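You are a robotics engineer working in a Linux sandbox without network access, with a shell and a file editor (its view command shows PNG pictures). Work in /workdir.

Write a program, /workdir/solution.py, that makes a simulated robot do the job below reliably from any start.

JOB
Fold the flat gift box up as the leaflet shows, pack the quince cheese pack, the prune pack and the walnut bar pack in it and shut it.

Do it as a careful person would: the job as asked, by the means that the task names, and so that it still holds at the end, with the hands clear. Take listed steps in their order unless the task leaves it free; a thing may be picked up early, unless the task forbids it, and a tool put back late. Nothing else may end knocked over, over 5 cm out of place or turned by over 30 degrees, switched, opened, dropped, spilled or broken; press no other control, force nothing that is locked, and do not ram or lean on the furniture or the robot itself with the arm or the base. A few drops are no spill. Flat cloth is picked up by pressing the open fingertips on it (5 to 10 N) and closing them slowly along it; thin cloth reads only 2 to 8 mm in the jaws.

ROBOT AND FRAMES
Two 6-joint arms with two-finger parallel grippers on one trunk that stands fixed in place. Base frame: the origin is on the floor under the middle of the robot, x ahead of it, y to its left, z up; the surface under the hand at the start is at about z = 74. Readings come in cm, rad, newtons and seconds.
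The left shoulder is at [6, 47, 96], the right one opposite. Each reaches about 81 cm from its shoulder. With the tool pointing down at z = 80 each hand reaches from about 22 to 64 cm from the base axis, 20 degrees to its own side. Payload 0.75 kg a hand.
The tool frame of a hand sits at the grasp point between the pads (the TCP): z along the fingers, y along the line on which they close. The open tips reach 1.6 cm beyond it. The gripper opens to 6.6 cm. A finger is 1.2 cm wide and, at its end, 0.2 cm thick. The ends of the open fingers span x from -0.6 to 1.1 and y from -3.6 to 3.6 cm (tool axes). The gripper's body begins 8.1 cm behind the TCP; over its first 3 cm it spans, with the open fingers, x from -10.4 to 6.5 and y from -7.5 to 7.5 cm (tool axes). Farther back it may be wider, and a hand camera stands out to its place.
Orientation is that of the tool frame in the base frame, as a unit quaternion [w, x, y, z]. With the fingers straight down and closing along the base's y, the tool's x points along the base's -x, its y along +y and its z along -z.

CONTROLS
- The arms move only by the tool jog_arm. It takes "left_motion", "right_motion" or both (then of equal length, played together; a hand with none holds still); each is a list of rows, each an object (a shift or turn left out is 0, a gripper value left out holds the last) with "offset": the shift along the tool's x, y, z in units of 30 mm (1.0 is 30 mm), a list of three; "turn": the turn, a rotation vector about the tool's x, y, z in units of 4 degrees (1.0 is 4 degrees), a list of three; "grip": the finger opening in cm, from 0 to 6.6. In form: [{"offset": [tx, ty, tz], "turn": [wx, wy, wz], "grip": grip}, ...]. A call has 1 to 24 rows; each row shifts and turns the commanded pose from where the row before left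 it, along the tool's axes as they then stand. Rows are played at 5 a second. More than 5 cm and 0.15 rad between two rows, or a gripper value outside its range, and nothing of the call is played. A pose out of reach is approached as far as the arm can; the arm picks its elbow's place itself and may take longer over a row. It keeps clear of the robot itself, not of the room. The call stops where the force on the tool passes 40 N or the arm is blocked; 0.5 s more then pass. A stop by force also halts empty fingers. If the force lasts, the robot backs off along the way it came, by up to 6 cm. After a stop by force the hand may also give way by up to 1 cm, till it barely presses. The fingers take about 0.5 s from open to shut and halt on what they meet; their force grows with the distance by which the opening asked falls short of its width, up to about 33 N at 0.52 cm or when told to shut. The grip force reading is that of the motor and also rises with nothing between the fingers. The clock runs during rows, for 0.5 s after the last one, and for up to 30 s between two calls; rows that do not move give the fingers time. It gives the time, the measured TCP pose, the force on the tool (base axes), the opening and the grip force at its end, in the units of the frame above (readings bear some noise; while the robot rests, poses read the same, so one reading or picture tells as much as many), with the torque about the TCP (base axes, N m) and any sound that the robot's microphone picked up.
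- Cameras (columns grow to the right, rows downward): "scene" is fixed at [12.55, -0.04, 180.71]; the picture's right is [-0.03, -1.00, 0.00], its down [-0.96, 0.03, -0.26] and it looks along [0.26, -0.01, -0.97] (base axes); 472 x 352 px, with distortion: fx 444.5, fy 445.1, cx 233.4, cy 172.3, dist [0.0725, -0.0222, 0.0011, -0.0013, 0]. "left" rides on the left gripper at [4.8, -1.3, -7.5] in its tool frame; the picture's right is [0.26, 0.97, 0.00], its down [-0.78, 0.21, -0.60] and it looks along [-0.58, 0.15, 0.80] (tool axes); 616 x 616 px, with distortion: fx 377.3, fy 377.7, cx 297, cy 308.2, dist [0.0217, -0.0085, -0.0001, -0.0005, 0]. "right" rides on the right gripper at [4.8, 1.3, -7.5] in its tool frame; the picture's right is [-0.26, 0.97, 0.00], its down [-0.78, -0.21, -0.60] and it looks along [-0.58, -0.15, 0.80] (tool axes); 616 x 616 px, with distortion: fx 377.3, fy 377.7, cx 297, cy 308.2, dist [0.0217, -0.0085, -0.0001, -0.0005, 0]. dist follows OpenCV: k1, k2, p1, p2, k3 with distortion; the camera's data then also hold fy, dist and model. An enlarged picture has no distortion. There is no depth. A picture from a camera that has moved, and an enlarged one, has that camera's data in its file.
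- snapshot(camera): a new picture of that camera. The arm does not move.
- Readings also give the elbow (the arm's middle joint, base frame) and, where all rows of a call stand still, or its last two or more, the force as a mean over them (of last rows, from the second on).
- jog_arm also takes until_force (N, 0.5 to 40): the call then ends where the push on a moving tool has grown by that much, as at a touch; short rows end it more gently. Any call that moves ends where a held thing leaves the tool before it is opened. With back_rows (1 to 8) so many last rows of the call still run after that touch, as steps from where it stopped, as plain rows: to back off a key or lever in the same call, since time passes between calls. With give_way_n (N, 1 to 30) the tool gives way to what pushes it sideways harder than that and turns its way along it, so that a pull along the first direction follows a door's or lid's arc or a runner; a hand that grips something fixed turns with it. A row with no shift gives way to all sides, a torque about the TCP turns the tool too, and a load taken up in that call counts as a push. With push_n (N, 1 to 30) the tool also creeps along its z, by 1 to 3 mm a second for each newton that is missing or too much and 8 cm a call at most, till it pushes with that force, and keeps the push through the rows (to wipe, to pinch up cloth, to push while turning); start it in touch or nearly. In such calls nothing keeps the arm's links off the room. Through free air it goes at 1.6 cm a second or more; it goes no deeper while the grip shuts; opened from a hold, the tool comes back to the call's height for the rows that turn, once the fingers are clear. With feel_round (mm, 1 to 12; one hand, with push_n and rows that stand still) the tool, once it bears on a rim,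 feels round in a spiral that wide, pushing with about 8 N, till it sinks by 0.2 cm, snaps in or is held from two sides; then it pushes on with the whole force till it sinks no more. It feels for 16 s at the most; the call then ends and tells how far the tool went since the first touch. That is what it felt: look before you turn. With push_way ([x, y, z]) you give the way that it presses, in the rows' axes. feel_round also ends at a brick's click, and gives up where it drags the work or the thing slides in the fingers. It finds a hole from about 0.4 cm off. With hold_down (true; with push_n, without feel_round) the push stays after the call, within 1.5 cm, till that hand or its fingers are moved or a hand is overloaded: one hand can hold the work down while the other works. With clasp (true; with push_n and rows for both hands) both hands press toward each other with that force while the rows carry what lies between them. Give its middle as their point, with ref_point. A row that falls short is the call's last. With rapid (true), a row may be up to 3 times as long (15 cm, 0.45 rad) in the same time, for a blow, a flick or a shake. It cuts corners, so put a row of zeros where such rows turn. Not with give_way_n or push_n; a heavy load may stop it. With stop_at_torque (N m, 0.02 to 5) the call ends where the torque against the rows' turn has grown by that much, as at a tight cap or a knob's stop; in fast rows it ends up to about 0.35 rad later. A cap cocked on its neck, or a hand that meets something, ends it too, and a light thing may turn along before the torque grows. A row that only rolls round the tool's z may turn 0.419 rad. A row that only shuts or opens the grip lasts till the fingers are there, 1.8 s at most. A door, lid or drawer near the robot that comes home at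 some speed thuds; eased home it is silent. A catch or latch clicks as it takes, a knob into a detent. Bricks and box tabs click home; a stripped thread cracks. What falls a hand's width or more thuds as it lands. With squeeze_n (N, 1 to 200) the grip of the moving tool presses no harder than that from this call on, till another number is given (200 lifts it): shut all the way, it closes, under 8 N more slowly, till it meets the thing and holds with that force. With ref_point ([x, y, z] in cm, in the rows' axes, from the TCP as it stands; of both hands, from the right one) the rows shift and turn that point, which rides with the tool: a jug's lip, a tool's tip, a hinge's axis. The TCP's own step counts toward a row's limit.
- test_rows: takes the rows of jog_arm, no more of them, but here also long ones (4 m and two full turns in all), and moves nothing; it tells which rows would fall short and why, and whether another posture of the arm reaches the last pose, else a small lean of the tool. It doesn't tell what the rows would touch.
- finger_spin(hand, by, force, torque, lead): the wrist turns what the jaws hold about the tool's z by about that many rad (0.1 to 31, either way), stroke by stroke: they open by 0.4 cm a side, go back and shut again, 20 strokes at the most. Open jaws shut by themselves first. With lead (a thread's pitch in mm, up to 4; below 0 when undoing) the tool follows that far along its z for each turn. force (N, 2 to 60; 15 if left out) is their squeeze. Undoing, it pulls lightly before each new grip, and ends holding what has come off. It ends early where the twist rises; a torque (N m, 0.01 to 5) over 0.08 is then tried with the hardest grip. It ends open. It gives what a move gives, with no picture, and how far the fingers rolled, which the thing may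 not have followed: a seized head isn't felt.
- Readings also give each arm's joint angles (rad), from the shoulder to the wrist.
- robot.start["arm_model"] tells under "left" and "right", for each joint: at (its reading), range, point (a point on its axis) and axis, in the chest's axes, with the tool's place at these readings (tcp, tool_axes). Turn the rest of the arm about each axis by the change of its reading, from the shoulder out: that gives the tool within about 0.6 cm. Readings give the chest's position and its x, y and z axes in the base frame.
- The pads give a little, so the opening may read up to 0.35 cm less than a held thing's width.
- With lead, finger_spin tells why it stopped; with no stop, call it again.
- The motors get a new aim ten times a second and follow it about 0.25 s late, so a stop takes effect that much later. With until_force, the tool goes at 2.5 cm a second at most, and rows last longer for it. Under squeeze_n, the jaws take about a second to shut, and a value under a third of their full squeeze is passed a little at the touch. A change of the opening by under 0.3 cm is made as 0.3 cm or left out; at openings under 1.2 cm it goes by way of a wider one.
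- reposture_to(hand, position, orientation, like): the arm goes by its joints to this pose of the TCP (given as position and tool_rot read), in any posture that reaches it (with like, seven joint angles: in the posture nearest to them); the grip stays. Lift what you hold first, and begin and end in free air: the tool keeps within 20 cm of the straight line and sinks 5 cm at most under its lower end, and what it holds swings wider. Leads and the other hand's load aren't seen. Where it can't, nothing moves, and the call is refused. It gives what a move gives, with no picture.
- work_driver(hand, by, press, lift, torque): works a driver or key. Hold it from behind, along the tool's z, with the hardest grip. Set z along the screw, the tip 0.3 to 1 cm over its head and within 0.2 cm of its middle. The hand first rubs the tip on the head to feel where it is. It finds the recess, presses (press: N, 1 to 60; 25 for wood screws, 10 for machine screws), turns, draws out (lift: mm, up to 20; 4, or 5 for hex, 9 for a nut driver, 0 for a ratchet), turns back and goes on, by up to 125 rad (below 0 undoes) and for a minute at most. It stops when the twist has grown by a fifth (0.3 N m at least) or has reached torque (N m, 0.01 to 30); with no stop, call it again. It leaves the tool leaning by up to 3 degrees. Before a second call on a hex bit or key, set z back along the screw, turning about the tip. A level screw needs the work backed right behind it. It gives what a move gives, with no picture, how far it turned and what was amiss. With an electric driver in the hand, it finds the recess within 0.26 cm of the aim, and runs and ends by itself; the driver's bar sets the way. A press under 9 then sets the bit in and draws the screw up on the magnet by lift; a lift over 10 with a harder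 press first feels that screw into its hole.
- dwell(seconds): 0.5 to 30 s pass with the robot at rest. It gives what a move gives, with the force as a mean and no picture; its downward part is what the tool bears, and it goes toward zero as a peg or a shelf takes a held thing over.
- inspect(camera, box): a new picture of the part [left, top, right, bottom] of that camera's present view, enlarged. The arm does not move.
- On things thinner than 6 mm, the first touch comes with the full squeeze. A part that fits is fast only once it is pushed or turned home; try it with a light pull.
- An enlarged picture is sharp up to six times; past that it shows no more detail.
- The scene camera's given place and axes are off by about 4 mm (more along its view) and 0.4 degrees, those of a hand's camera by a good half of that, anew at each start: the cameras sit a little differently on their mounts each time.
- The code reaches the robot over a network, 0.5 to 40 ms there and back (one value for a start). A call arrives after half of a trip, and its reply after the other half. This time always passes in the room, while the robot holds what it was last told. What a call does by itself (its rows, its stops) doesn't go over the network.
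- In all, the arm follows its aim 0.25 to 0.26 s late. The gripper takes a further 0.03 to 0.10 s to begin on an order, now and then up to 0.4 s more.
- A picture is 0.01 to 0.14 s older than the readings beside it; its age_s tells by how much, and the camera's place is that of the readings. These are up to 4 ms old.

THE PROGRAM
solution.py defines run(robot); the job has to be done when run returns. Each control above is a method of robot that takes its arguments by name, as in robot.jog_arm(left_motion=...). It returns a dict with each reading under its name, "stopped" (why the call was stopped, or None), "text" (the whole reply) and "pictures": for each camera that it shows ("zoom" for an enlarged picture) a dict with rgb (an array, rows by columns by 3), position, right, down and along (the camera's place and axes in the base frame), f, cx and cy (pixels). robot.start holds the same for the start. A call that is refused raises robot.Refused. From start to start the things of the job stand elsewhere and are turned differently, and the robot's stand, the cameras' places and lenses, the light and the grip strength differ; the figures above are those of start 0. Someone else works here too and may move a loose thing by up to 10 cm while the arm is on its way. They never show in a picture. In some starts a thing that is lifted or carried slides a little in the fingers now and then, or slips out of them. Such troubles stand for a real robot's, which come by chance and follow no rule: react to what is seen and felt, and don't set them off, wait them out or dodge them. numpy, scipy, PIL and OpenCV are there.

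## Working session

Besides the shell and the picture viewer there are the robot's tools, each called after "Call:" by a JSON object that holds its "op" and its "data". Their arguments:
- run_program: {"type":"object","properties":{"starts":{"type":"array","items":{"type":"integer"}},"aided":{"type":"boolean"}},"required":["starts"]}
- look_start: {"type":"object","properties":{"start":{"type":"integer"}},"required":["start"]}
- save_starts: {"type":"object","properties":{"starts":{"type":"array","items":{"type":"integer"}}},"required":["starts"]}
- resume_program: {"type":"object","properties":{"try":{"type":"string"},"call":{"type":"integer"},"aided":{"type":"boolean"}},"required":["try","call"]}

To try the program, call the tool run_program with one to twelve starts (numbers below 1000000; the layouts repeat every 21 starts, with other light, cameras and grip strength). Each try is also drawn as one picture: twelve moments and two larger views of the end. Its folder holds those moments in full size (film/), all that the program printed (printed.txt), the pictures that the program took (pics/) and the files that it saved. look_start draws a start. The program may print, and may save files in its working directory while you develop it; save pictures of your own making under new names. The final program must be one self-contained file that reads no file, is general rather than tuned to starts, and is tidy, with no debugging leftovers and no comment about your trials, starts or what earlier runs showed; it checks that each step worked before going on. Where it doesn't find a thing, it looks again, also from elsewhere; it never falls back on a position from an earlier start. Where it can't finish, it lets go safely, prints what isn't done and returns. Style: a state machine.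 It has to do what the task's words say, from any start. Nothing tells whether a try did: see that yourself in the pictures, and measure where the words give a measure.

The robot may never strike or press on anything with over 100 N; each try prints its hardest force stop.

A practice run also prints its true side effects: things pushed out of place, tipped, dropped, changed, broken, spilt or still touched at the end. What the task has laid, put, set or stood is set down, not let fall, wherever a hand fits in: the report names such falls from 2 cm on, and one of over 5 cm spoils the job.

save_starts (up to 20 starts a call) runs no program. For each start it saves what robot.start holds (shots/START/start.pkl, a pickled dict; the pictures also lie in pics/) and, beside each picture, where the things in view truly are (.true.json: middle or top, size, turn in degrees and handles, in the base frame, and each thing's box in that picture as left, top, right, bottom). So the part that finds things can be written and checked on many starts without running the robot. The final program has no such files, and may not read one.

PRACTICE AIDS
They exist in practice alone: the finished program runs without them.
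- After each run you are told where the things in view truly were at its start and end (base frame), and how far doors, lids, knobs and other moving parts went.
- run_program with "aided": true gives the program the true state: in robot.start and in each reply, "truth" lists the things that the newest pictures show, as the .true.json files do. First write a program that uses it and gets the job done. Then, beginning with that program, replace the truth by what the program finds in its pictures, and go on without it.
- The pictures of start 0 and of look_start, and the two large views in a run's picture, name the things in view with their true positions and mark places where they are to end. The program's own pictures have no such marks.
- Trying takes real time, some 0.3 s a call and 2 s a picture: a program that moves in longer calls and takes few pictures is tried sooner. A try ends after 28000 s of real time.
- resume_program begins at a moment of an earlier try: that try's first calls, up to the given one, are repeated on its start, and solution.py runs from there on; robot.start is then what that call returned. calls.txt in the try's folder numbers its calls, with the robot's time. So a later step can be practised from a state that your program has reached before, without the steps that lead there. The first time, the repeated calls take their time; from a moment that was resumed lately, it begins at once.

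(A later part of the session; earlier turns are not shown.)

View /tmp/a.png

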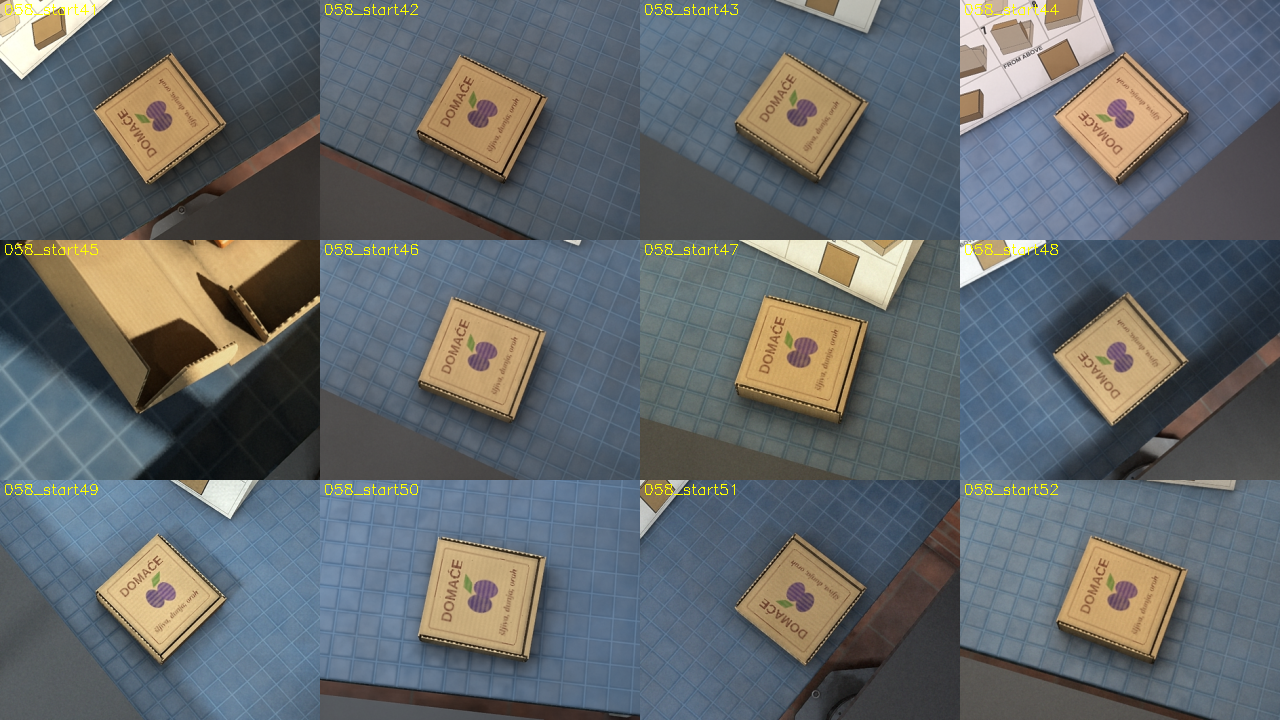

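Call:
{"op": "run_program", "data": {"starts": [45,53,54,55,56,57,58,59,60,61,62,63], "aided": false}}

```text
start 45: the program ran to its end; ended at 1669 s after 870 calls; force stops 5, the hardest at 44 N; side effects: none; picture: runs/059_start45/film.png
truly, at the start (base frame, cm): flat gift box middle [39.6, 4.9, 74.1], turned -27.0 degrees; quince cheese pack middle [40.3, -20.4, 75.1], turned -167.0 degrees; flat gift box inside top [39.7, 5.1, 74.3], turned -27.0 degrees; prune pack middle [28.4, -23.5, 75.1], turned -88.0 degrees; walnut bar pack middle [48.8, -29.6, 75.0], turned -5.0 degrees; flat gift box left side middle [29.6, 10.0, 74.1], turned to 0.0 degrees (shut 90.0, open 0.0); flat gift box front wall middle [34.3, -5.5, 74.1], turned to -0.0 degrees (shut 90.0, open 0.0); flat gift box left front ear middle [24.3, -0.5, 74.1], turned to -0.0 degrees (shut 90.0, open 0.0); flat gift box wall top middle [33.0, -8.1, 74.1], turned to -0.0 degrees (shut 90.0, open 0.0); flat gift box back wall middle [44.9, 15.4, 74.1], turned to -0.0 degrees (shut 90.0, open 0.0); flat gift box right side middle [49.6, -0.2, 74.1], turned to 0.0 degrees (shut 90.0, open 0.0); flat gift box left back ear middle [34.9, 20.4, 74.1], turned to 0.0 degrees (shut 90.0, open 0.0); flat gift box inner wall middle [31.7, -10.7, 74.1], turned to 0.0 degrees (shut 90.0, open 0.0); flat gift box right front ear middle [44.3, -10.6, 74.1], turned to -0.0 degrees (shut 90.0, open 0.0); flat gift box right back ear middle [54.8, 10.3, 74.1], turned to 0.0 degrees (shut 90.0, open 0.0); flat gift box lid middle [49.9, 25.4, 74.1], turned to 0.0 degrees (shut 90.0, open 0.0)
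truly, at the end (base frame, cm): flat gift box middle [36.3, -6.9, 74.1], turned -5.0 degrees; flat gift box inside top [36.3, -6.7, 74.3], turned -5.0 degrees; flat gift box wall top middle [35.5, -15.7, 79.3], turned to 89.8 degrees (shut 90.0, open 0.0); flat gift box front wall middle [35.5, -16.1, 76.7], turned to 89.4 degrees (shut 90.0, open 0.0); flat gift box inner wall middle [35.6, -15.3, 76.7], turned to 89.4 degrees (shut 90.0, open 0.0); flat gift box lid flap middle [35.6, -14.9, 76.6], turned to 85.6 degrees (shut 90.0, open 0.0); flat gift box left front ear middle [29.8, -15.2, 76.7], turned to 89.6 degrees (shut 90.0, open 0.0); flat gift box lid middle [36.3, -6.2, 79.0], turned to 94.2 degrees (shut 90.0, open 0.0); flat gift box left lid wing middle [27.4, -5.8, 80.8], turned to -67.2 degrees (shut 90.0, open 0.0); flat gift box right lid wing middle [44.3, -7.2, 77.0], turned to 96.3 degrees (shut 90.0, open 0.0); flat gift box left side middle [27.6, -6.2, 76.7], turned to 89.3 degrees (shut 90.0, open 0.0); flat gift box right side middle [44.9, -7.6, 76.7], turned to 89.6 degrees (shut 90.0, open 0.0); flat gift box back wall middle [37.1, 2.3, 76.7], turned to 87.7 degrees (shut 90.0, open 0.0); flat gift box left back ear middle [31.2, 2.4, 76.7], turned to 89.6 degrees (shut 90.0, open 0.0); flat gift box right back ear middle [42.8, 1.4, 76.7], turned to 89.5 degrees (shut 90.0, open 0.0); box leaflet middle [71.6, 8.2, 87.3], turned -103.0 degrees
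truly, parts that move: flat gift box left side turns from 90 (shut) to 0 (open) degrees: 0 at the start, 0 to 149.1 on the way, 89.3 at the end; flat gift box front wall turns from 90 (shut) to 0 (open) degrees: -0 at the start, -0.5 to 90.5 on the way, 89.4 at the end; flat gift box left front ear turns from 90 (shut) to 0 (open) degrees: -0 at the start, -31.2 to 150.2 on the way, 89.6 at the end; flat gift box wall top turns from 90 (shut) to 0 (open) degrees: -0 at the start, -1.7 to 97.8 on the way, 89.8 at the end; flat gift box back wall turns from 90 (shut) to 0 (open) degrees: -0 at the start, -2.1 to 90.8 on the way, 87.7 at the end; flat gift box right side turns from 90 (shut) to 0 (open) degrees: 0 at the start, 0 to 146.8 on the way, 89.6 at the end; flat gift box left back ear turns from 90 (shut) to 0 (open) degrees: 0 at the start, -31.7 to 155.6 on the way, 89.6 at the end; flat gift box inner wall turns from 90 (shut) to 0 (open) degrees: 0 at the start, -7.9 to 100 on the way, 89.4 at the end
Not done: the step "shut_lid" and all after it, since stopped in row 5 (right hand): the force on the tool passed its limit at 40 N (the readings are from after the stop); the commanded pose is now the measured one.

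start 53: the program ran to its end; ended at 1145 s after 548 calls; force stops 0; side effects: none; picture: runs/059_start53/film.png
truly, at the start (base frame, cm): flat gift box middle [35.4, 10.3, 74.1], turned -28.0 degrees; quince cheese pack middle [26.6, -18.5, 75.1], turned -26.0 degrees; flat gift box inside top [35.5, 10.4, 74.3], turned -28.0 degrees; prune pack middle [56.6, -30.6, 75.1], turned 46.0 degrees; walnut bar pack middle [43.4, -16.1, 75.0], turned 82.0 degrees; flat gift box right front ear middle [39.8, -5.3, 74.1], turned to -0.0 degrees (shut 90.0, open 0.0); flat gift box left side middle [25.5, 15.6, 74.1], turned to -0.0 degrees (shut 90.0, open 0.0); flat gift box left front ear middle [20.0, 5.2, 74.1], turned to -0.0 degrees (shut 90.0, open 0.0); flat gift box front wall middle [29.9, -0.1, 74.1], turned to -0.0 degrees (shut 90.0, open 0.0); flat gift box wall top middle [28.6, -2.6, 74.1], turned to -0.0 degrees (shut 90.0, open 0.0); flat gift box inner wall middle [27.2, -5.1, 74.1], turned to 0.0 degrees (shut 90.0, open 0.0); flat gift box right side middle [45.3, 5.0, 74.1], turned to 0.0 degrees (shut 90.0, open 0.0); flat gift box left back ear middle [31.0, 25.9, 74.1], turned to 0.0 degrees (shut 90.0, open 0.0); flat gift box back wall middle [40.9, 20.6, 74.1], turned to -0.0 degrees (shut 90.0, open 0.0); flat gift box right back ear middle [50.8, 15.3, 74.1], turned to 0.0 degrees (shut 90.0, open 0.0); flat gift box lid middle [46.2, 30.5, 74.1], turned to 0.0 degrees (shut 90.0, open 0.0)
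truly, at the end (base frame, cm): flat gift box wall top middle [37.3, -14.0, 79.3], turned to 89.2 degrees (shut 90.0, open 0.0); flat gift box front wall middle [37.3, -14.4, 76.7], turned to 89.4 degrees (shut 90.0, open 0.0); flat gift box inner wall middle [37.2, -13.6, 76.7], turned to 90.0 degrees (shut 90.0, open 0.0); flat gift box lid flap middle [37.2, -13.2, 76.5], turned to 86.1 degrees (shut 90.0, open 0.0); flat gift box left side middle [28.3, -5.4, 76.7], turned to 89.6 degrees (shut 90.0, open 0.0); flat gift box lid middle [37.0, -4.5, 78.9], turned to 93.8 degrees (shut 90.0, open 0.0); flat gift box left lid wing middle [28.8, -5.0, 76.9], turned to 90.6 degrees (shut 90.0, open 0.0)
truly, parts that move: flat gift box right front ear turns from 90 (shut) to 0 (open) degrees: -0 at the start, -28.7 to 149.1 on the way, 89.6 at the end; flat gift box left side turns from 90 (shut) to 0 (open) degrees: -0 at the start, -0 to 144.2 on the way, 89.6 at the end; flat gift box left front ear turns from 90 (shut) to 0 (open) degrees: -0 at the start, -22.3 to 150.7 on the way, 89.6 at the end; flat gift box front wall turns from 90 (shut) to 0 (open) degrees: -0 at the start, -1.6 to 90.5 on the way, 89.4 at the end; flat gift box wall top turns from 90 (shut) to 0 (open) degrees: -0 at the start, -0.4 to 96.8 on the way, 89.2 at the end; flat gift box inner wall turns from 90 (shut) to 0 (open) degrees: 0 at the start, -8 to 110.7 on the way, 90 at the end; flat gift box right side turns from 90 (shut) to 0 (open) degrees: 0 at the start, 0 to 147.1 on the way, 89.6 at the end; flat gift box left back ear turns from 90 (shut) to 0 (open) degrees: 0 at the start, -22.3 to 155.7 on the way, 90.6 at the end
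The box is folded, packed and shut.

start 54: the program ran to its end; ended at 1163 s after 550 calls; force stops 0; side effects: none; picture: runs/059_start54/film.png
truly, at the start (base frame, cm): flat gift box middle [44.8, 9.1, 74.1], turned 17.0 degrees; quince cheese pack middle [26.4, -35.2, 75.1], turned -54.0 degrees; flat gift box inside top [44.7, 9.2, 74.3], turned 17.0 degrees; prune pack middle [46.2, -30.2, 75.1], turned -14.0 degrees; walnut bar pack middle [25.2, -8.9, 75.0], turned -92.0 degrees; flat gift box left side middle [34.0, 5.8, 74.1], turned to 0.0 degrees (shut 90.0, open 0.0); flat gift box left back ear middle [30.6, 16.9, 74.1], turned to 0.0 degrees (shut 90.0, open 0.0); flat gift box left front ear middle [37.5, -5.5, 74.1], turned to -0.0 degrees (shut 90.0, open 0.0); flat gift box back wall middle [41.3, 20.3, 74.1], turned to -0.0 degrees (shut 90.0, open 0.0); flat gift box front wall middle [48.2, -2.2, 74.1], turned to -0.0 degrees (shut 90.0, open 0.0); flat gift box wall top middle [49.1, -4.9, 74.1], turned to -0.0 degrees (shut 90.0, open 0.0); flat gift box inner wall middle [49.9, -7.6, 74.1], turned to 0.0 degrees (shut 90.0, open 0.0); flat gift box right side middle [55.5, 12.4, 74.1], turned to 0.0 degrees (shut 90.0, open 0.0); flat gift box left lid wing middle [28.2, 28.3, 74.1], turned to 0.0 degrees (shut 90.0, open 0.0); flat gift box right back ear middle [52.0, 23.5, 74.1], turned to 0.0 degrees (shut 90.0, open 0.0); flat gift box lid middle [38.0, 31.0, 74.1], turned to 0.0 degrees (shut 90.0, open 0.0)
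truly, at the end (base frame, cm): flat gift box middle [36.5, -7.9, 74.1], turned 0.0 degrees; flat gift box wall top middle [36.5, -16.7, 79.3], turned to 86.4 degrees (shut 90.0, open 0.0); flat gift box front wall middle [36.5, -17.0, 76.7], turned to 89.4 degrees (shut 90.0, open 0.0); flat gift box inner wall middle [36.5, -16.3, 76.8], turned to 92.8 degrees (shut 90.0, open 0.0); flat gift box lid flap middle [36.5, -15.9, 76.6], turned to 85.8 degrees (shut 90.0, open 0.0); flat gift box lid middle [36.5, -7.2, 79.0], turned to 94.0 degrees (shut 90.0, open 0.0); flat gift box left side middle [27.8, -7.8, 76.7], turned to 89.6 degrees (shut 90.0, open 0.0); flat gift box left lid wing middle [28.4, -7.4, 77.0], turned to 91.8 degrees (shut 90.0, open 0.0); flat gift box right side middle [45.2, -7.9, 76.7], turned to 89.6 degrees (shut 90.0, open 0.0); flat gift box right lid wing middle [44.7, -7.5, 77.0], turned to 89.4 degrees (shut 90.0, open 0.0)
truly, parts that move: flat gift box left side turns from 90 (shut) to 0 (open) degrees: 0 at the start, 0 to 146.5 on the way, 89.6 at the end; flat gift box left back ear turns from 90 (shut) to 0 (open) degrees: 0 at the start, -27.9 to 156.7 on the way, 90.5 at the end; flat gift box left front ear turns from 90 (shut) to 0 (open) degrees: -0 at the start, -27.9 to 150.9 on the way, 89.6 at the end; flat gift box back wall turns from 90 (shut) to 0 (open) degrees: -0 at the start, -2.1 to 90.6 on the way, 87.7 at the end; flat gift box front wall turns from 90 (shut) to 0 (open) degrees: -0 at the start, -1 to 90.5 on the way, 89.4 at the end; flat gift box wall top turns from 90 (shut) to 0 (open) degrees: -0 at the start, -2.2 to 92.1 on the way, 86.4 at the end; flat gift box inner wall turns from 90 (shut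) to 0 (open) degrees: 0 at the start, -6.1 to 108.6 on the way, 92.8 at the end; flat gift box right side turns from 90 (shut) to 0 (open) degrees: 0 at the start, 0 to 147.1 on the way, 89.6 at the end
The box is folded, packed and shut.

start 55: the program ran to its end; ended at 1183 s after 578 calls; force stops 1, the hardest at 40 N; side effects: none; picture: runs/059_start55/film.png
truly, at the start (base frame, cm): flat gift box middle [34.7, 21.3, 74.1], turned -9.0 degrees; quince cheese pack middle [26.4, -19.4, 75.1], turned 146.0 degrees; flat gift box inside top [34.7, 21.4, 74.3], turned -9.0 degrees; prune pack middle [37.3, -14.6, 75.1], turned -95.0 degrees; walnut bar pack middle [54.0, -13.6, 75.0], turned 131.0 degrees; flat gift box front wall middle [32.8, 9.7, 74.1], turned to -0.0 degrees (shut 90.0, open 0.0); flat gift box wall top middle [32.3, 6.8, 74.1], turned to -0.0 degrees (shut 90.0, open 0.0); flat gift box left front ear middle [21.7, 11.5, 74.1], turned to -0.0 degrees (shut 90.0, open 0.0); flat gift box inner wall middle [31.9, 4.0, 74.1], turned to 0.0 degrees (shut 90.0, open 0.0); flat gift box left side middle [23.6, 23.1, 74.1], turned to 0.0 degrees (shut 90.0, open 0.0); flat gift box right front ear middle [43.9, 7.9, 74.1], turned to -0.0 degrees (shut 90.0, open 0.0); flat gift box right side middle [45.7, 19.5, 74.1], turned to 0.0 degrees (shut 90.0, open 0.0); flat gift box back wall middle [36.5, 32.8, 74.1], turned to -0.0 degrees (shut 90.0, open 0.0); flat gift box left back ear middle [25.5, 34.6, 74.1], turned to 0.0 degrees (shut 90.0, open 0.0); flat gift box right back ear middle [47.6, 31.0, 74.1], turned to 0.0 degrees (shut 90.0, open 0.0); flat gift box lid middle [38.3, 43.9, 74.1], turned to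 0.0 degrees (shut 90.0, open 0.0)
truly, at the end (base frame, cm): flat gift box middle [35.3, -5.6, 74.1], turned 4.0 degrees; flat gift box wall top middle [35.8, -14.5, 79.3], turned to 85.9 degrees (shut 90.0, open 0.0); flat gift box left front ear middle [30.1, -14.8, 76.7], turned to 89.6 degrees (shut 90.0, open 0.0); flat gift box front wall middle [35.9, -14.8, 76.7], turned to 89.4 degrees (shut 90.0, open 0.0); flat gift box inner wall middle [35.8, -14.1, 76.8], turned to 93.2 degrees (shut 90.0, open 0.0); flat gift box lid flap middle [35.8, -13.7, 77.0], turned to 89.1 degrees (shut 90.0, open 0.0); flat gift box lid middle [35.2, -5.1, 79.2], turned to 91.0 degrees (shut 90.0, open 0.0); flat gift box left lid wing middle [27.1, -5.9, 77.2], turned to 91.3 degrees (shut 90.0, open 0.0); flat gift box left side middle [26.6, -6.2, 76.7], turned to 89.2 degrees (shut 90.0, open 0.0)
truly, parts that move: flat gift box front wall turns from 90 (shut) to 0 (open) degrees: -0 at the start, -1.5 to 90.5 on the way, 89.4 at the end; flat gift box wall top turns from 90 (shut) to 0 (open) degrees: -0 at the start, -2 to 92.5 on the way, 85.9 at the end; flat gift box left front ear turns from 90 (shut) to 0 (open) degrees: -0 at the start, -38.7 to 150.6 on the way, 89.6 at the end; flat gift box inner wall turns from 90 (shut) to 0 (open) degrees: 0 at the start, -3.4 to 109.6 on the way, 93.2 at the end; flat gift box left side turns from 90 (shut) to 0 (open) degrees: 0 at the start, 0 to 149.3 on the way, 89.2 at the end; flat gift box right front ear turns from 90 (shut) to 0 (open) degrees: -0 at the start, -29.4 to 150.5 on the way, 89.6 at the end; flat gift box right side turns from 90 (shut) to 0 (open) degrees: 0 at the start, 0 to 147.2 on the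 way, 89.2 at the end; flat gift box back wall turns from 90 (shut) to 0 (open) degrees: -0 at the start, -2.2 to 90.5 on the way, 89.4 at the end
The box is folded, packed and shut.

start 56: the program ran to its end; ended at 1267 s after 597 calls; force stops 0; side effects: none; picture: runs/059_start56/film.png
truly, at the start (base frame, cm): flat gift box middle [39.3, 8.3, 74.1], turned 17.0 degrees; quince cheese pack middle [27.4, -14.0, 75.1], turned -124.0 degrees; flat gift box inside top [39.2, 8.5, 74.3], turned 17.0 degrees; prune pack middle [29.5, -43.2, 75.1], turned 66.0 degrees; walnut bar pack middle [36.3, -29.9, 75.0], turned 30.0 degrees; flat gift box left side middle [28.5, 5.1, 74.1], turned to 0.0 degrees (shut 90.0, open 0.0); flat gift box left front ear middle [31.9, -6.2, 74.1], turned to -0.0 degrees (shut 90.0, open 0.0); flat gift box left back ear middle [25.2, 16.3, 74.1], turned to 0.0 degrees (shut 90.0, open 0.0); flat gift box front wall middle [42.6, -2.9, 74.1], turned to -0.0 degrees (shut 90.0, open 0.0); flat gift box wall top middle [43.5, -5.7, 74.1], turned to -0.0 degrees (shut 90.0, open 0.0); flat gift box back wall middle [35.9, 19.5, 74.1], turned to -0.0 degrees (shut 90.0, open 0.0); flat gift box inner wall middle [44.3, -8.4, 74.1], turned to 0.0 degrees (shut 90.0, open 0.0); flat gift box right side middle [50.0, 11.5, 74.1], turned to 0.0 degrees (shut 90.0, open 0.0); flat gift box right front ear middle [53.4, 0.3, 74.1], turned to -0.0 degrees (shut 90.0, open 0.0); flat gift box left lid wing middle [22.8, 27.7, 74.1], turned to 0.0 degrees (shut 90.0, open 0.0); flat gift box right back ear middle [46.6, 22.7, 74.1], turned to 0.0 degrees (shut 90.0, open 0.0)
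truly, at the end (base frame, cm): 
truly, parts that move: flat gift box left side turns from 90 (shut) to 0 (open) degrees: 0 at the start, 0 to 146.8 on the way, 89.6 at the end; flat gift box left front ear turns from 90 (shut) to 0 (open) degrees: -0 at the start, -27.9 to 150.9 on the way, 89.6 at the end; flat gift box left back ear turns from 90 (shut) to 0 (open) degrees: 0 at the start, -27.9 to 154.9 on the way, 90.9 at the end; flat gift box front wall turns from 90 (shut) to 0 (open) degrees: -0 at the start, -1.2 to 90.5 on the way, 89.4 at the end; flat gift box wall top turns from 90 (shut) to 0 (open) degrees: -0 at the start, -3.3 to 97 on the way, 86.5 at the end; flat gift box back wall turns from 90 (shut) to 0 (open) degrees: -0 at the start, -2.1 to 90.5 on the way, 88.7 at the end; flat gift box inner wall turns from 90 (shut) to 0 (open) degrees: 0 at the start, -6.6 to 110 on the way, 92.7 at the end; flat gift box right side turns from 90 (shut) to 0 (open) degrees: 0 at the start, 0 to 147 on the way, 89.6 at the end
The box is folded, packed and shut.

start 57: the program ran to its end; ended at 1259 s after 598 calls; force stops 0; side effects: none; picture: runs/059_start57/film.png
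truly, at the start (base frame, cm): flat gift box middle [43.8, 8.1, 74.1], turned 11.0 degrees; quince cheese pack middle [25.9, -15.4, 75.1], turned -45.0 degrees; flat gift box inside top [43.7, 8.2, 74.3], turned 11.0 degrees; prune pack middle [28.5, -35.7, 75.1], turned 92.0 degrees; walnut bar pack middle [56.9, -24.0, 75.0], turned 30.0 degrees; flat gift box left side middle [32.7, 6.0, 74.1], turned to 0.0 degrees (shut 90.0, open 0.0); flat gift box left back ear middle [30.6, 17.4, 74.1], turned to 0.0 degrees (shut 90.0, open 0.0); flat gift box left front ear middle [35.0, -5.6, 74.1], turned to -0.0 degrees (shut 90.0, open 0.0); flat gift box back wall middle [41.6, 19.6, 74.1], turned to -0.0 degrees (shut 90.0, open 0.0); flat gift box front wall middle [46.0, -3.5, 74.1], turned to -0.0 degrees (shut 90.0, open 0.0); flat gift box left lid wing middle [29.4, 29.0, 74.1], turned to 0.0 degrees (shut 90.0, open 0.0); flat gift box wall top middle [46.5, -6.3, 74.1], turned to -0.0 degrees (shut 90.0, open 0.0); flat gift box inner wall middle [47.0, -9.1, 74.1], turned to 0.0 degrees (shut 90.0, open 0.0); flat gift box lid middle [39.5, 30.6, 74.1], turned to 0.0 degrees (shut 90.0, open 0.0); flat gift box right side middle [54.8, 10.1, 74.1], turned to 0.0 degrees (shut 90.0, open 0.0); flat gift box right back ear middle [52.6, 21.6, 74.1], turned to 0.0 degrees (shut 90.0, open 0.0)
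truly, at the end (base frame, cm): flat gift box middle [36.6, -6.1, 74.1], turned 0.0 degrees; flat gift box wall top middle [36.6, -15.0, 79.3], turned to 85.1 degrees (shut 90.0, open 0.0); flat gift box front wall middle [36.6, -15.3, 76.7], turned to 89.5 degrees (shut 90.0, open 0.0); flat gift box inner wall middle [36.6, -14.6, 76.8], turned to 94.1 degrees (shut 90.0, open 0.0); flat gift box lid flap middle [36.6, -14.1, 76.9], turned to 86.8 degrees (shut 90.0, open 0.0)
truly, parts that move: flat gift box left side turns from 90 (shut) to 0 (open) degrees: 0 at the start, 0 to 149 on the way, 89.4 at the end; flat gift box left back ear turns from 90 (shut) to 0 (open) degrees: 0 at the start, -37.3 to 157.4 on the way, 89.5 at the end; flat gift box left front ear turns from 90 (shut) to 0 (open) degrees: -0 at the start, -37.4 to 150.8 on the way, 89.6 at the end; flat gift box back wall turns from 90 (shut) to 0 (open) degrees: -0 at the start, -2.1 to 90.6 on the way, 87.9 at the end; flat gift box front wall turns from 90 (shut) to 0 (open) degrees: -0 at the start, -2.3 to 90.5 on the way, 89.5 at the end; flat gift box left lid wing turns from 90 (shut) to 0 (open) degrees: 0 at the start, 0 to 153.5 on the way, 91.2 at the end; flat gift box wall top turns from 90 (shut) to 0 (open) degrees: -0 at the start, -1.6 to 92.1 on the way, 85.1 at the end; flat gift box inner wall turns from 90 (shut) to 0 (open) degrees: 0 at the start, -2.1 to 110.4 on the way, 94.1 at the end
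The box is folded, packed and shut.

start 58: the program ran to its end; ended at 1252 s after 581 calls; force stops 0; side effects: none; picture: runs/059_start58/film.png
truly, at the start (base frame, cm): flat gift box middle [50.8, 21.3, 74.1], turned -9.0 degrees; quince cheese pack middle [40.8, -30.9, 75.1], turned -174.0 degrees; flat gift box inside top [50.8, 21.5, 74.3], turned -9.0 degrees; prune pack middle [41.0, -13.5, 75.1], turned 131.0 degrees; walnut bar pack middle [57.1, -10.8, 75.0], turned 104.0 degrees; flat gift box left side middle [39.7, 23.1, 74.1], turned to 0.0 degrees (shut 90.0, open 0.0); flat gift box left front ear middle [37.9, 11.5, 74.1], turned to -0.0 degrees (shut 90.0, open 0.0); flat gift box front wall middle [48.9, 9.7, 74.1], turned to -0.0 degrees (shut 90.0, open 0.0); flat gift box wall top middle [48.5, 6.9, 74.1], turned to -0.0 degrees (shut 90.0, open 0.0); flat gift box inner wall middle [48.0, 4.1, 74.1], turned to 0.0 degrees (shut 90.0, open 0.0); flat gift box left back ear middle [41.5, 34.6, 74.1], turned to 0.0 degrees (shut 90.0, open 0.0); flat gift box back wall middle [52.6, 32.9, 74.1], turned to -0.0 degrees (shut 90.0, open 0.0); flat gift box right side middle [61.9, 19.6, 74.1], turned to 0.0 degrees (shut 90.0, open 0.0); flat gift box right front ear middle [60.0, 8.0, 74.1], turned to -0.0 degrees (shut 90.0, open 0.0); flat gift box right back ear middle [63.7, 31.1, 74.1], turned to 0.0 degrees (shut 90.0, open 0.0); flat gift box left lid wing middle [44.3, 45.9, 74.1], turned to 0.0 degrees (shut 90.0, open 0.0)
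truly, at the end (base frame, cm): flat gift box wall top middle [38.0, -16.5, 79.3], turned to 87.2 degrees (shut 90.0, open 0.0); flat gift box front wall middle [38.0, -16.9, 76.7], turned to 89.4 degrees (shut 90.0, open 0.0); flat gift box inner wall middle [38.0, -16.1, 76.8], turned to 91.9 degrees (shut 90.0, open 0.0); flat gift box lid flap middle [38.0, -15.7, 76.5], turned to 86.2 degrees (shut 90.0, open 0.0); flat gift box lid middle [37.9, -7.0, 78.9], turned to 93.8 degrees (shut 90.0, open 0.0); flat gift box left side middle [29.3, -7.7, 76.7], turned to 89.6 degrees (shut 90.0, open 0.0); flat gift box left lid wing middle [29.8, -7.3, 76.9], turned to 93.3 degrees (shut 90.0, open 0.0); flat gift box right lid wing middle [46.1, -7.2, 76.9], turned to 91.0 degrees (shut 90.0, open 0.0); flat gift box right side middle [46.6, -7.6, 76.7], turned to 89.6 degrees (shut 90.0, open 0.0)
truly, parts that move: flat gift box left side turns from 90 (shut) to 0 (open) degrees: 0 at the start, 0 to 150 on the way, 89.6 at the end; flat gift box left front ear turns from 90 (shut) to 0 (open) degrees: -0 at the start, -36.9 to 150.8 on the way, 89.6 at the end; flat gift box front wall turns from 90 (shut) to 0 (open) degrees: -0 at the start, -1.5 to 90.5 on the way, 89.4 at the end; flat gift box wall top turns from 90 (shut) to 0 (open) degrees: -0 at the start, -0.3 to 96.2 on the way, 87.2 at the end; flat gift box inner wall turns from 90 (shut) to 0 (open) degrees: 0 at the start, -7.9 to 111.2 on the way, 91.9 at the end; flat gift box left back ear turns from 90 (shut) to 0 (open) degrees: 0 at the start, -37.3 to 157.3 on the way, 89.5 at the end; flat gift box back wall turns from 90 (shut) to 0 (open) degrees: -0 at the start, -2.1 to 90.6 on the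 way, 88.4 at the end; flat gift box right side turns from 90 (shut) to 0 (open) degrees: 0 at the start, 0 to 145.7 on the way, 89.6 at the end
The box is folded, packed and shut.

start 59: the program ran to its end; ended at 1171 s after 556 calls; force stops 0; side effects: none; picture: runs/059_start59/film.png
truly, at the start (base frame, cm): flat gift box middle [37.3, 17.4, 74.1], turned -12.0 degrees; quince cheese pack middle [50.9, -29.9, 75.1], turned 108.0 degrees; flat gift box inside top [37.3, 17.6, 74.3], turned -12.0 degrees; prune pack middle [44.9, -6.6, 75.1], turned -62.0 degrees; walnut bar pack middle [33.0, -20.3, 75.0], turned 159.0 degrees; flat gift box left side middle [26.3, 19.7, 74.1], turned to 0.0 degrees (shut 90.0, open 0.0); flat gift box front wall middle [34.8, 6.0, 74.1], turned to -0.0 degrees (shut 90.0, open 0.0); flat gift box left front ear middle [23.9, 8.2, 74.1], turned to -0.0 degrees (shut 90.0, open 0.0); flat gift box wall top middle [34.2, 3.1, 74.1], turned to -0.0 degrees (shut 90.0, open 0.0); flat gift box inner wall middle [33.7, 0.3, 74.1], turned to 0.0 degrees (shut 90.0, open 0.0); flat gift box right side middle [48.2, 15.1, 74.1], turned to 0.0 degrees (shut 90.0, open 0.0); flat gift box back wall middle [39.7, 28.9, 74.1], turned to -0.0 degrees (shut 90.0, open 0.0); flat gift box left back ear middle [28.7, 31.2, 74.1], turned to 0.0 degrees (shut 90.0, open 0.0); flat gift box right front ear middle [45.8, 3.6, 74.1], turned to -0.0 degrees (shut 90.0, open 0.0); flat gift box right back ear middle [50.6, 26.6, 74.1], turned to 0.0 degrees (shut 90.0, open 0.0); flat gift box lid middle [42.0, 39.9, 74.1], turned to 0.0 degrees (shut 90.0, open 0.0)
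truly, at the end (base frame, cm): flat gift box middle [37.3, -5.9, 74.1], turned 0.0 degrees; flat gift box wall top middle [37.2, -14.8, 79.2], turned to 91.5 degrees (shut 90.0, open 0.0); flat gift box front wall middle [37.2, -15.1, 76.7], turned to 89.4 degrees (shut 90.0, open 0.0); flat gift box inner wall middle [37.2, -14.4, 76.7], turned to 87.7 degrees (shut 90.0, open 0.0); flat gift box lid flap middle [37.2, -14.0, 76.8], turned to 88.0 degrees (shut 90.0, open 0.0); flat gift box lid middle [37.3, -5.4, 79.1], turned to 92.0 degrees (shut 90.0, open 0.0); flat gift box left lid wing middle [29.2, -5.6, 77.1], turned to 92.7 degrees (shut 90.0, open 0.0); flat gift box left side middle [28.6, -5.9, 76.7], turned to 89.4 degrees (shut 90.0, open 0.0)
truly, parts that move: flat gift box left side turns from 90 (shut) to 0 (open) degrees: 0 at the start, 0 to 148.6 on the way, 89.4 at the end; flat gift box front wall turns from 90 (shut) to 0 (open) degrees: -0 at the start, -1.1 to 90.5 on the way, 89.4 at the end; flat gift box left front ear turns from 90 (shut) to 0 (open) degrees: -0 at the start, -35.9 to 151.2 on the way, 89.6 at the end; flat gift box wall top turns from 90 (shut) to 0 (open) degrees: -0 at the start, -3 to 97.4 on the way, 91.5 at the end; flat gift box inner wall turns from 90 (shut) to 0 (open) degrees: 0 at the start, -5.6 to 102.2 on the way, 87.7 at the end; flat gift box right side turns from 90 (shut) to 0 (open) degrees: 0 at the start, 0 to 146.9 on the way, 89.4 at the end; flat gift box back wall turns from 90 (shut) to 0 (open) degrees: -0 at the start, -2.1 to 90.6 on the way, 89.1 at the end; flat gift box left back ear turns from 90 (shut) to 0 (open) degrees: 0 at the start, -35.8 to 156.7 on the way, 91 at the end
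The box is folded, packed and shut.

start 60: the program ran to its end; ended at 1241 s after 601 calls; force stops 0; side effects: none; picture: runs/059_start60/film.png
truly, at the start (base frame, cm): flat gift box middle [36.9, 8.2, 74.1], turned 2.0 degrees; quince cheese pack middle [35.8, -31.6, 75.1], turned -73.0 degrees; flat gift box inside top [36.9, 8.4, 74.3], turned 2.0 degrees; prune pack middle [28.4, -18.6, 75.1], turned -156.0 degrees; walnut bar pack middle [44.8, -29.8, 75.0], turned -92.0 degrees; flat gift box front wall middle [37.3, -3.5, 74.1], turned to -0.0 degrees (shut 90.0, open 0.0); flat gift box wall top middle [37.4, -6.4, 74.1], turned to -0.0 degrees (shut 90.0, open 0.0); flat gift box left side middle [25.7, 7.8, 74.1], turned to 0.0 degrees (shut 90.0, open 0.0); flat gift box left front ear middle [26.1, -3.9, 74.1], turned to -0.0 degrees (shut 90.0, open 0.0); flat gift box inner wall middle [37.5, -9.2, 74.1], turned to 0.0 degrees (shut 90.0, open 0.0); flat gift box right side middle [48.1, 8.6, 74.1], turned to 0.0 degrees (shut 90.0, open 0.0); flat gift box right front ear middle [48.5, -3.2, 74.1], turned to -0.0 degrees (shut 90.0, open 0.0); flat gift box back wall middle [36.5, 19.9, 74.1], turned to -0.0 degrees (shut 90.0, open 0.0); flat gift box left back ear middle [25.3, 19.5, 74.1], turned to 0.0 degrees (shut 90.0, open 0.0); flat gift box right back ear middle [47.7, 20.2, 74.1], turned to 0.0 degrees (shut 90.0, open 0.0); flat gift box lid middle [36.1, 31.1, 74.1], turned to 0.0 degrees (shut 90.0, open 0.0)
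truly, at the end (base frame, cm): flat gift box middle [36.5, -6.0, 74.1], turned 0.0 degrees; flat gift box wall top middle [36.5, -14.8, 79.3], turned to 88.0 degrees (shut 90.0, open 0.0); flat gift box front wall middle [36.5, -15.2, 76.7], turned to 89.4 degrees (shut 90.0, open 0.0); flat gift box inner wall middle [36.5, -14.5, 76.8], turned to 91.2 degrees (shut 90.0, open 0.0); flat gift box lid flap middle [36.5, -14.0, 76.9], turned to 87.0 degrees (shut 90.0, open 0.0); flat gift box lid middle [36.5, -5.3, 79.1], turned to 92.8 degrees (shut 90.0, open 0.0); flat gift box left side middle [27.8, -6.0, 76.7], turned to 89.4 degrees (shut 90.0, open 0.0); flat gift box left lid wing middle [28.3, -5.7, 77.1], turned to 91.6 degrees (shut 90.0, open 0.0)
truly, parts that move: flat gift box front wall turns from 90 (shut) to 0 (open) degrees: -0 at the start, -1.3 to 90.5 on the way, 89.4 at the end; flat gift box wall top turns from 90 (shut) to 0 (open) degrees: -0 at the start, -0.3 to 96.7 on the way, 88 at the end; flat gift box left side turns from 90 (shut) to 0 (open) degrees: 0 at the start, 0 to 146.8 on the way, 89.4 at the end; flat gift box left front ear turns from 90 (shut) to 0 (open) degrees: -0 at the start, -27.9 to 150.4 on the way, 89.6 at the end; flat gift box inner wall turns from 90 (shut) to 0 (open) degrees: 0 at the start, -7.7 to 109.1 on the way, 91.2 at the end; flat gift box right side turns from 90 (shut) to 0 (open) degrees: 0 at the start, 0 to 145.8 on the way, 89.4 at the end; flat gift box right front ear turns from 90 (shut) to 0 (open) degrees: -0 at the start, -26.4 to 149.7 on the way, 89.6 at the end; flat gift box back wall turns from 90 (shut) to 0 (open) degrees: -0 at the start, -2.2 to 90.5 on the way, 87.9 at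 the end
The box is folded, packed and shut.

start 61: the program ran to its end; ended at 1197 s after 547 calls; force stops 0; side effects: none; picture: runs/059_start61/film.png
truly, at the start (base frame, cm): flat gift box middle [33.7, 0.7, 74.1], turned -8.0 degrees; quince cheese pack middle [36.8, -26.0, 75.1], turned 161.0 degrees; flat gift box inside top [33.7, 0.9, 74.3], turned -8.0 degrees; prune pack middle [25.8, -24.1, 75.1], turned 44.0 degrees; walnut bar pack middle [55.1, -28.4, 75.0], turned -42.0 degrees; flat gift box left side middle [22.6, 2.2, 74.1], turned to 0.0 degrees (shut 90.0, open 0.0); flat gift box front wall middle [32.1, -10.9, 74.1], turned to -0.0 degrees (shut 90.0, open 0.0); flat gift box left front ear middle [21.0, -9.4, 74.1], turned to -0.0 degrees (shut 90.0, open 0.0); flat gift box wall top middle [31.7, -13.8, 74.1], turned to -0.0 degrees (shut 90.0, open 0.0); flat gift box back wall middle [35.3, 12.3, 74.1], turned to -0.0 degrees (shut 90.0, open 0.0); flat gift box left back ear middle [24.2, 13.8, 74.1], turned to 0.0 degrees (shut 90.0, open 0.0); flat gift box right side middle [44.8, -0.8, 74.1], turned to 0.0 degrees (shut 90.0, open 0.0); flat gift box inner wall middle [31.3, -16.6, 74.1], turned to 0.0 degrees (shut 90.0, open 0.0); flat gift box right front ear middle [43.2, -12.4, 74.1], turned to -0.0 degrees (shut 90.0, open 0.0); flat gift box right back ear middle [46.3, 10.8, 74.1], turned to 0.0 degrees (shut 90.0, open 0.0); flat gift box lid middle [36.8, 23.4, 74.1], turned to 0.0 degrees (shut 90.0, open 0.0)
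truly, at the end (base frame, cm): flat gift box middle [37.8, -6.2, 74.1], turned -1.0 degrees; flat gift box inside top [37.8, -6.0, 74.3], turned -1.0 degrees; flat gift box wall top middle [37.7, -15.0, 79.3], turned to 88.5 degrees (shut 90.0, open 0.0); flat gift box front wall middle [37.7, -15.4, 76.7], turned to 89.4 degrees (shut 90.0, open 0.0); flat gift box inner wall middle [37.7, -14.7, 76.8], turned to 90.7 degrees (shut 90.0, open 0.0); flat gift box lid flap middle [37.7, -14.2, 76.5], turned to 85.6 degrees (shut 90.0, open 0.0)
truly, parts that move: flat gift box left side turns from 90 (shut) to 0 (open) degrees: 0 at the start, 0 to 148.9 on the way, 89.6 at the end; flat gift box front wall turns from 90 (shut) to 0 (open) degrees: -0 at the start, -0.6 to 90.5 on the way, 89.4 at the end; flat gift box left front ear turns from 90 (shut) to 0 (open) degrees: -0 at the start, -36.9 to 150.7 on the way, 89.6 at the end; flat gift box wall top turns from 90 (shut) to 0 (open) degrees: -0 at the start, -3.7 to 92.6 on the way, 88.5 at the end; flat gift box back wall turns from 90 (shut) to 0 (open) degrees: -0 at the start, -2.1 to 90.5 on the way, 87.9 at the end; flat gift box left back ear turns from 90 (shut) to 0 (open) degrees: 0 at the start, -36.8 to 155.6 on the way, 89.8 at the end; flat gift box right side turns from 90 (shut) to 0 (open) degrees: 0 at the start, 0 to 146.9 on the way, 89.6 at the end; flat gift box inner wall turns from 90 (shut) to 0 (open) degrees: 0 at the start, -2.4 to 110.5 on the way, 90.7 at the end
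The box is folded, packed and shut.

start 62: the program ran to its end; ended at 1308 s after 620 calls; force stops 1, the hardest at 40 N; side effects: none; picture: runs/059_start62/film.png
truly, at the start (base frame, cm): flat gift box middle [40.3, 4.9, 74.1], turned -25.0 degrees; quince cheese pack middle [48.0, -30.5, 75.1], turned 119.0 degrees; flat gift box inside top [40.4, 5.1, 74.3], turned -25.0 degrees; prune pack middle [27.6, -31.6, 75.1], turned -82.0 degrees; walnut bar pack middle [38.8, -40.8, 75.0], turned 23.0 degrees; flat gift box front wall middle [35.4, -5.7, 74.1], turned to -0.0 degrees (shut 90.0, open 0.0); flat gift box left side middle [30.1, 9.6, 74.1], turned to 0.0 degrees (shut 90.0, open 0.0); flat gift box left front ear middle [25.2, -1.1, 74.1], turned to -0.0 degrees (shut 90.0, open 0.0); flat gift box wall top middle [34.2, -8.3, 74.1], turned to -0.0 degrees (shut 90.0, open 0.0); flat gift box inner wall middle [33.0, -10.9, 74.1], turned to 0.0 degrees (shut 90.0, open 0.0); flat gift box right side middle [50.5, 0.3, 74.1], turned to 0.0 degrees (shut 90.0, open 0.0); flat gift box back wall middle [45.2, 15.6, 74.1], turned to -0.0 degrees (shut 90.0, open 0.0); flat gift box right front ear middle [45.6, -10.4, 74.1], turned to -0.0 degrees (shut 90.0, open 0.0); flat gift box left back ear middle [35.0, 20.2, 74.1], turned to 0.0 degrees (shut 90.0, open 0.0); flat gift box right back ear middle [55.4, 10.9, 74.1], turned to 0.0 degrees (shut 90.0, open 0.0); flat gift box lid middle [49.9, 25.8, 74.1], turned to 0.0 degrees (shut 90.0, open 0.0)
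truly, at the end (base frame, cm): flat gift box middle [37.3, -6.4, 74.1], turned 2.0 degrees; flat gift box wall top middle [37.6, -15.3, 79.3], turned to 89.4 degrees (shut 90.0, open 0.0); flat gift box front wall middle [37.6, -15.6, 76.7], turned to 89.4 degrees (shut 90.0, open 0.0); flat gift box inner wall middle [37.6, -14.9, 76.7], turned to 89.8 degrees (shut 90.0, open 0.0); flat gift box lid flap middle [37.6, -14.5, 76.9], turned to 87.6 degrees (shut 90.0, open 0.0)
truly, parts that move: flat gift box front wall turns from 90 (shut) to 0 (open) degrees: -0 at the start, -2.2 to 90.5 on the way, 89.4 at the end; flat gift box left side turns from 90 (shut) to 0 (open) degrees: 0 at the start, 0 to 146.8 on the way, 89.4 at the end; flat gift box left front ear turns from 90 (shut) to 0 (open) degrees: -0 at the start, -27.9 to 150.9 on the way, 89.6 at the end; flat gift box wall top turns from 90 (shut) to 0 (open) degrees: -0 at the start, -1.1 to 95.9 on the way, 89.4 at the end; flat gift box inner wall turns from 90 (shut) to 0 (open) degrees: 0 at the start, -6.9 to 101.4 on the way, 89.8 at the end; flat gift box right side turns from 90 (shut) to 0 (open) degrees: 0 at the start, 0 to 146.6 on the way, 89.4 at the end; flat gift box back wall turns from 90 (shut) to 0 (open) degrees: -0 at the start, -2.2 to 90.6 on the way, 88.5 at the end; flat gift box right front ear turns from 90 (shut) to 0 (open) degrees: -0 at the start, -27.9 to 150.4 on the way, 89.6 at the end
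The box is folded, packed and shut.

start 63: the program ran to its end; ended at 1211 s after 568 calls; force stops 1, the hardest at 40 N; side effects: none; picture: runs/059_start63/film.png
truly, at the start (base frame, cm): flat gift box middle [38.2, 10.6, 74.1], turned 9.0 degrees; quince cheese pack middle [41.9, -20.7, 75.1], turned -172.0 degrees; flat gift box inside top [38.2, 10.8, 74.3], turned 9.0 degrees; prune pack middle [57.0, -29.3, 75.1], turned -85.0 degrees; walnut bar pack middle [33.6, -25.4, 75.0], turned -78.0 degrees; flat gift box left side middle [27.2, 8.9, 74.1], turned to 0.0 degrees (shut 90.0, open 0.0); flat gift box left front ear middle [29.0, -2.8, 74.1], turned to -0.0 degrees (shut 90.0, open 0.0); flat gift box front wall middle [40.1, -1.0, 74.1], turned to -0.0 degrees (shut 90.0, open 0.0); flat gift box inner wall middle [41.0, -6.6, 74.1], turned to 0.0 degrees (shut 90.0, open 0.0); flat gift box left back ear middle [25.4, 20.4, 74.1], turned to 0.0 degrees (shut 90.0, open 0.0); flat gift box wall top middle [40.5, -3.8, 74.1], turned to -0.0 degrees (shut 90.0, open 0.0); flat gift box back wall middle [36.4, 22.2, 74.1], turned to -0.0 degrees (shut 90.0, open 0.0); flat gift box right side middle [49.3, 12.4, 74.1], turned to 0.0 degrees (shut 90.0, open 0.0); flat gift box right front ear middle [51.1, 0.7, 74.1], turned to -0.0 degrees (shut 90.0, open 0.0); flat gift box right back ear middle [47.5, 23.9, 74.1], turned to 0.0 degrees (shut 90.0, open 0.0); flat gift box left lid wing middle [24.5, 32.0, 74.1], turned to 0.0 degrees (shut 90.0, open 0.0)
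truly, at the end (base frame, cm): flat gift box middle [36.7, -7.4, 74.1], turned 3.0 degrees; flat gift box inside top [36.6, -7.2, 74.3], turned 3.0 degrees; flat gift box wall top middle [37.1, -16.3, 79.3], turned to 88.6 degrees (shut 90.0, open 0.0); flat gift box front wall middle [37.1, -16.6, 76.7], turned to 89.4 degrees (shut 90.0, open 0.0); flat gift box inner wall middle [37.1, -15.9, 76.8], turned to 90.6 degrees (shut 90.0, open 0.0); flat gift box lid flap middle [37.1, -15.4, 76.5], turned to 86.2 degrees (shut 90.0, open 0.0); flat gift box lid middle [36.6, -6.8, 78.9], turned to 93.7 degrees (shut 90.0, open 0.0); flat gift box left side middle [28.0, -7.9, 76.7], turned to 89.6 degrees (shut 90.0, open 0.0); flat gift box left lid wing middle [28.6, -7.5, 76.9], turned to 93.1 degrees (shut 90.0, open 0.0); flat gift box right lid wing middle [44.8, -6.6, 76.9], turned to 91.3 degrees (shut 90.0, open 0.0); flat gift box right side middle [45.3, -6.9, 76.7], turned to 89.6 degrees (shut 90.0, open 0.0)
truly, parts that move: flat gift box left side turns from 90 (shut) to 0 (open) degrees: 0 at the start, 0 to 144.5 on the way, 89.6 at the end; flat gift box left front ear turns from 90 (shut) to 0 (open) degrees: -0 at the start, -23.1 to 150.8 on the way, 89.6 at the end; flat gift box front wall turns from 90 (shut) to 0 (open) degrees: -0 at the start, -1.3 to 90.5 on the way, 89.4 at the end; flat gift box inner wall turns from 90 (shut) to 0 (open) degrees: 0 at the start, -7.1 to 110.2 on the way, 90.6 at the end; flat gift box left back ear turns from 90 (shut) to 0 (open) degrees: 0 at the start, -23.1 to 155.8 on the way, 90.6 at the end; flat gift box wall top turns from 90 (shut) to 0 (open) degrees: -0 at the start, -0.2 to 97.1 on the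 way, 88.6 at the end; flat gift box back wall turns from 90 (shut) to 0 (open) degrees: -0 at the start, -2.1 to 90.6 on the way, 88.4 at the end; flat gift box right side turns from 90 (shut) to 0 (open) degrees: 0 at the start, 0 to 146.2 on the way, 89.6 at the end
The box is folded, packed and shut.
```

```bash
cd /workdir/dev; ./mkfinal; ./s 059 | sed 's/orient0 calibrate[0-9]* //' | cut -c1-330; grep -n "== pack" ../runs/059_start45/log.txt | head -1
```

```text
2372 lines, longest 130
059_start45 clear22 sides63 
  !! sides 76 stopped in row 7 (right hand): the force on the tool passed its limit at 40 N (the readings are from after the st
     > 
  !! sides 115 the fingertip has slipped off the edge
     > 
  !! sides 166 the fingertip has slipped off the edge
     > ears195 > > > front_up324 > front_top349 > front_roll367 > click back_up390 wings_in410 flap_in450 wings_upright470 > 
  !! wings_upright 495 stopped in row 1 (left hand): the force on the tool passed its limit at 41 N (the readings are from afte
     
  !! wings_upright 509 the box is not where it was
     
  !! wings_upright 536 the fold "far_wing" has sprung back
     > lid_up596 pack622 shut_lid677 
  !! shut_lid 715 the lid does not lie flush
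     
  !! shut_lid 756 the lid does not lie flush
     > 
  !! shut_lid 767 stopped in row 5 (right hand): the force on the tool passed its limit at 40 N (the readings are from after th
     
  !! shut_lid 808 the lid does not lie flush
     > 
  !! shut_lid 819 stopped in row 5 (right hand): the force on the tool passed its limit at 44 N (the readings are from after th
     
  !! shut_lid 858 the lid does not lie flush
     > 
  !! shut_lid 869 stopped in row 5 (right hand): the force on the tool passed its limit at 40 N (the readings are from after th
     
  END  real=2747
059_start53 clear22 sides53 > > 
  !! sides 124 the fingertip has slipped off the edge
     > ears157 > front_up246 > front_top270 > front_roll287 > click back_up311 wings_in330 flap_in365 wings_upright382 > lid_up430 pack456 shut_lid514 
  END  real=1917
059_start54 clear23 sides44 > 
  !! sides 75 the fingertip has slipped off the edge
     > ears148 > > front_up256 > front_top281 > front_roll299 > click back_up326 wings_in345 flap_in378 wings_upright394 > lid_up438 pack464 shut_lid520 
  END  real=2040
059_start55 clear22 sides68 > > 
  !! sides 136 stopped in row 2 (right hand): the force on the tool passed its limit at 40 N (the readings are from after the s
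     > ears168 > front_up257 > front_top281 > front_roll299 > click back_up323 wings_in342 > flap_in387 wings_upright404 > lid_up456 pack482 shut_lid543 
  END  real=1964
059_start56 clear23 sides51 > 
  !! sides 82 the fingertip has slipped off the edge
     > ears144 > > front_up255 > front_top280 > front_roll298 > click back_up322 wings_in343 > flap_in391 wings_upright408 > lid_up461 pack487 
  !! pack 547 stopped in row 4 (right hand): the held thing left the tool; the commanded pose is now the measured one
     shut_lid569 
  END  real=2219
059_start57 clear23 sides55 > 
  !! sides 86 the fingertip has slipped off the edge
     > ears160 > > > front_up285 > front_top310 > front_roll328 > click back_up354 wings_in373 flap_in409 wings_upright426 > lid_up480 pack506 shut_lid564 
  END  real=2119
059_start58 clear22 sides54 > 
  !! sides 85 the fingertip has slipped off the edge
     
  !! sides 106 the fingertip has slipped off the edge
     > ears174 > > front_up280 > front_top305 > front_roll323 > click back_up346 wings_in364 flap_in398 wings_upright414 > lid_up458 pack483 
  !! pack 512 stopped in row 5 (right hand): the held thing left the tool; the commanded pose is now the measured one
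     shut_lid552 
  END  real=2101
059_start59 clear23 sides65 > 
  !! sides 119 the fingertip has slipped off the edge
     > ears150 > front_up237 > front_top262 > front_roll279 > click back_up302 wings_in321 > flap_in366 wings_upright383 > lid_up434 pack460 shut_lid521 
  END  real=1947
059_start60 clear22 sides44 > 
  !! sides 75 the fingertip has slipped off the edge
     
  !! sides 96 the fingertip has slipped off the edge
     > 
  !! sides 150 the fingertip has slipped off the edge
     > ears173 > > front_up277 > front_top301 > front_roll317 > click back_up340 wings_in359 > flap_in404 wings_upright421 > lid_up472 pack498 shut_lid567 
  END  real=2047
059_start61 clear20 sides54 > > 
  !! sides 126 the fingertip has slipped off the edge
     > ears158 > front_up250 > front_top274 > front_roll290 > click back_up312 wings_in332 flap_in367 wings_upright384 > lid_up429 pack455 shut_lid516 
  END  real=1995
059_start62 clear22 sides28 
  !! sides 42 the fingertip has slipped off the edge
     
  !! sides 64 stopped in row 2 (right hand): the force on the tool passed its limit at 40 N (the readings are from after the st
     > > 
  !! sides 148 the fingertip has slipped off the edge
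     > ears172 > > > front_up300 > front_top325 > front_roll342 > click back_up367 wings_in386 flap_in420 wings_upright437 > lid_up490 pack516 shut_lid586 
  END  real=2315
059_start63 clear22 sides56 > 
  !! sides 84 the fingertip has slipped off the edge
     
  !! sides 105 stopped in row 2 (right hand): the force on the tool passed its limit at 40 N (the readings are from after the s
     
  !! sides 126 the fingertip has slipped off the edge
     > ears174 > front_up263 > front_top287 > front_roll304 > click back_up327 wings_in347 > flap_in393 wings_upright409 > lid_up452 pack478 shut_lid539 
  END  real=2168
375:== pack n=622 t=1261 real=2155
```

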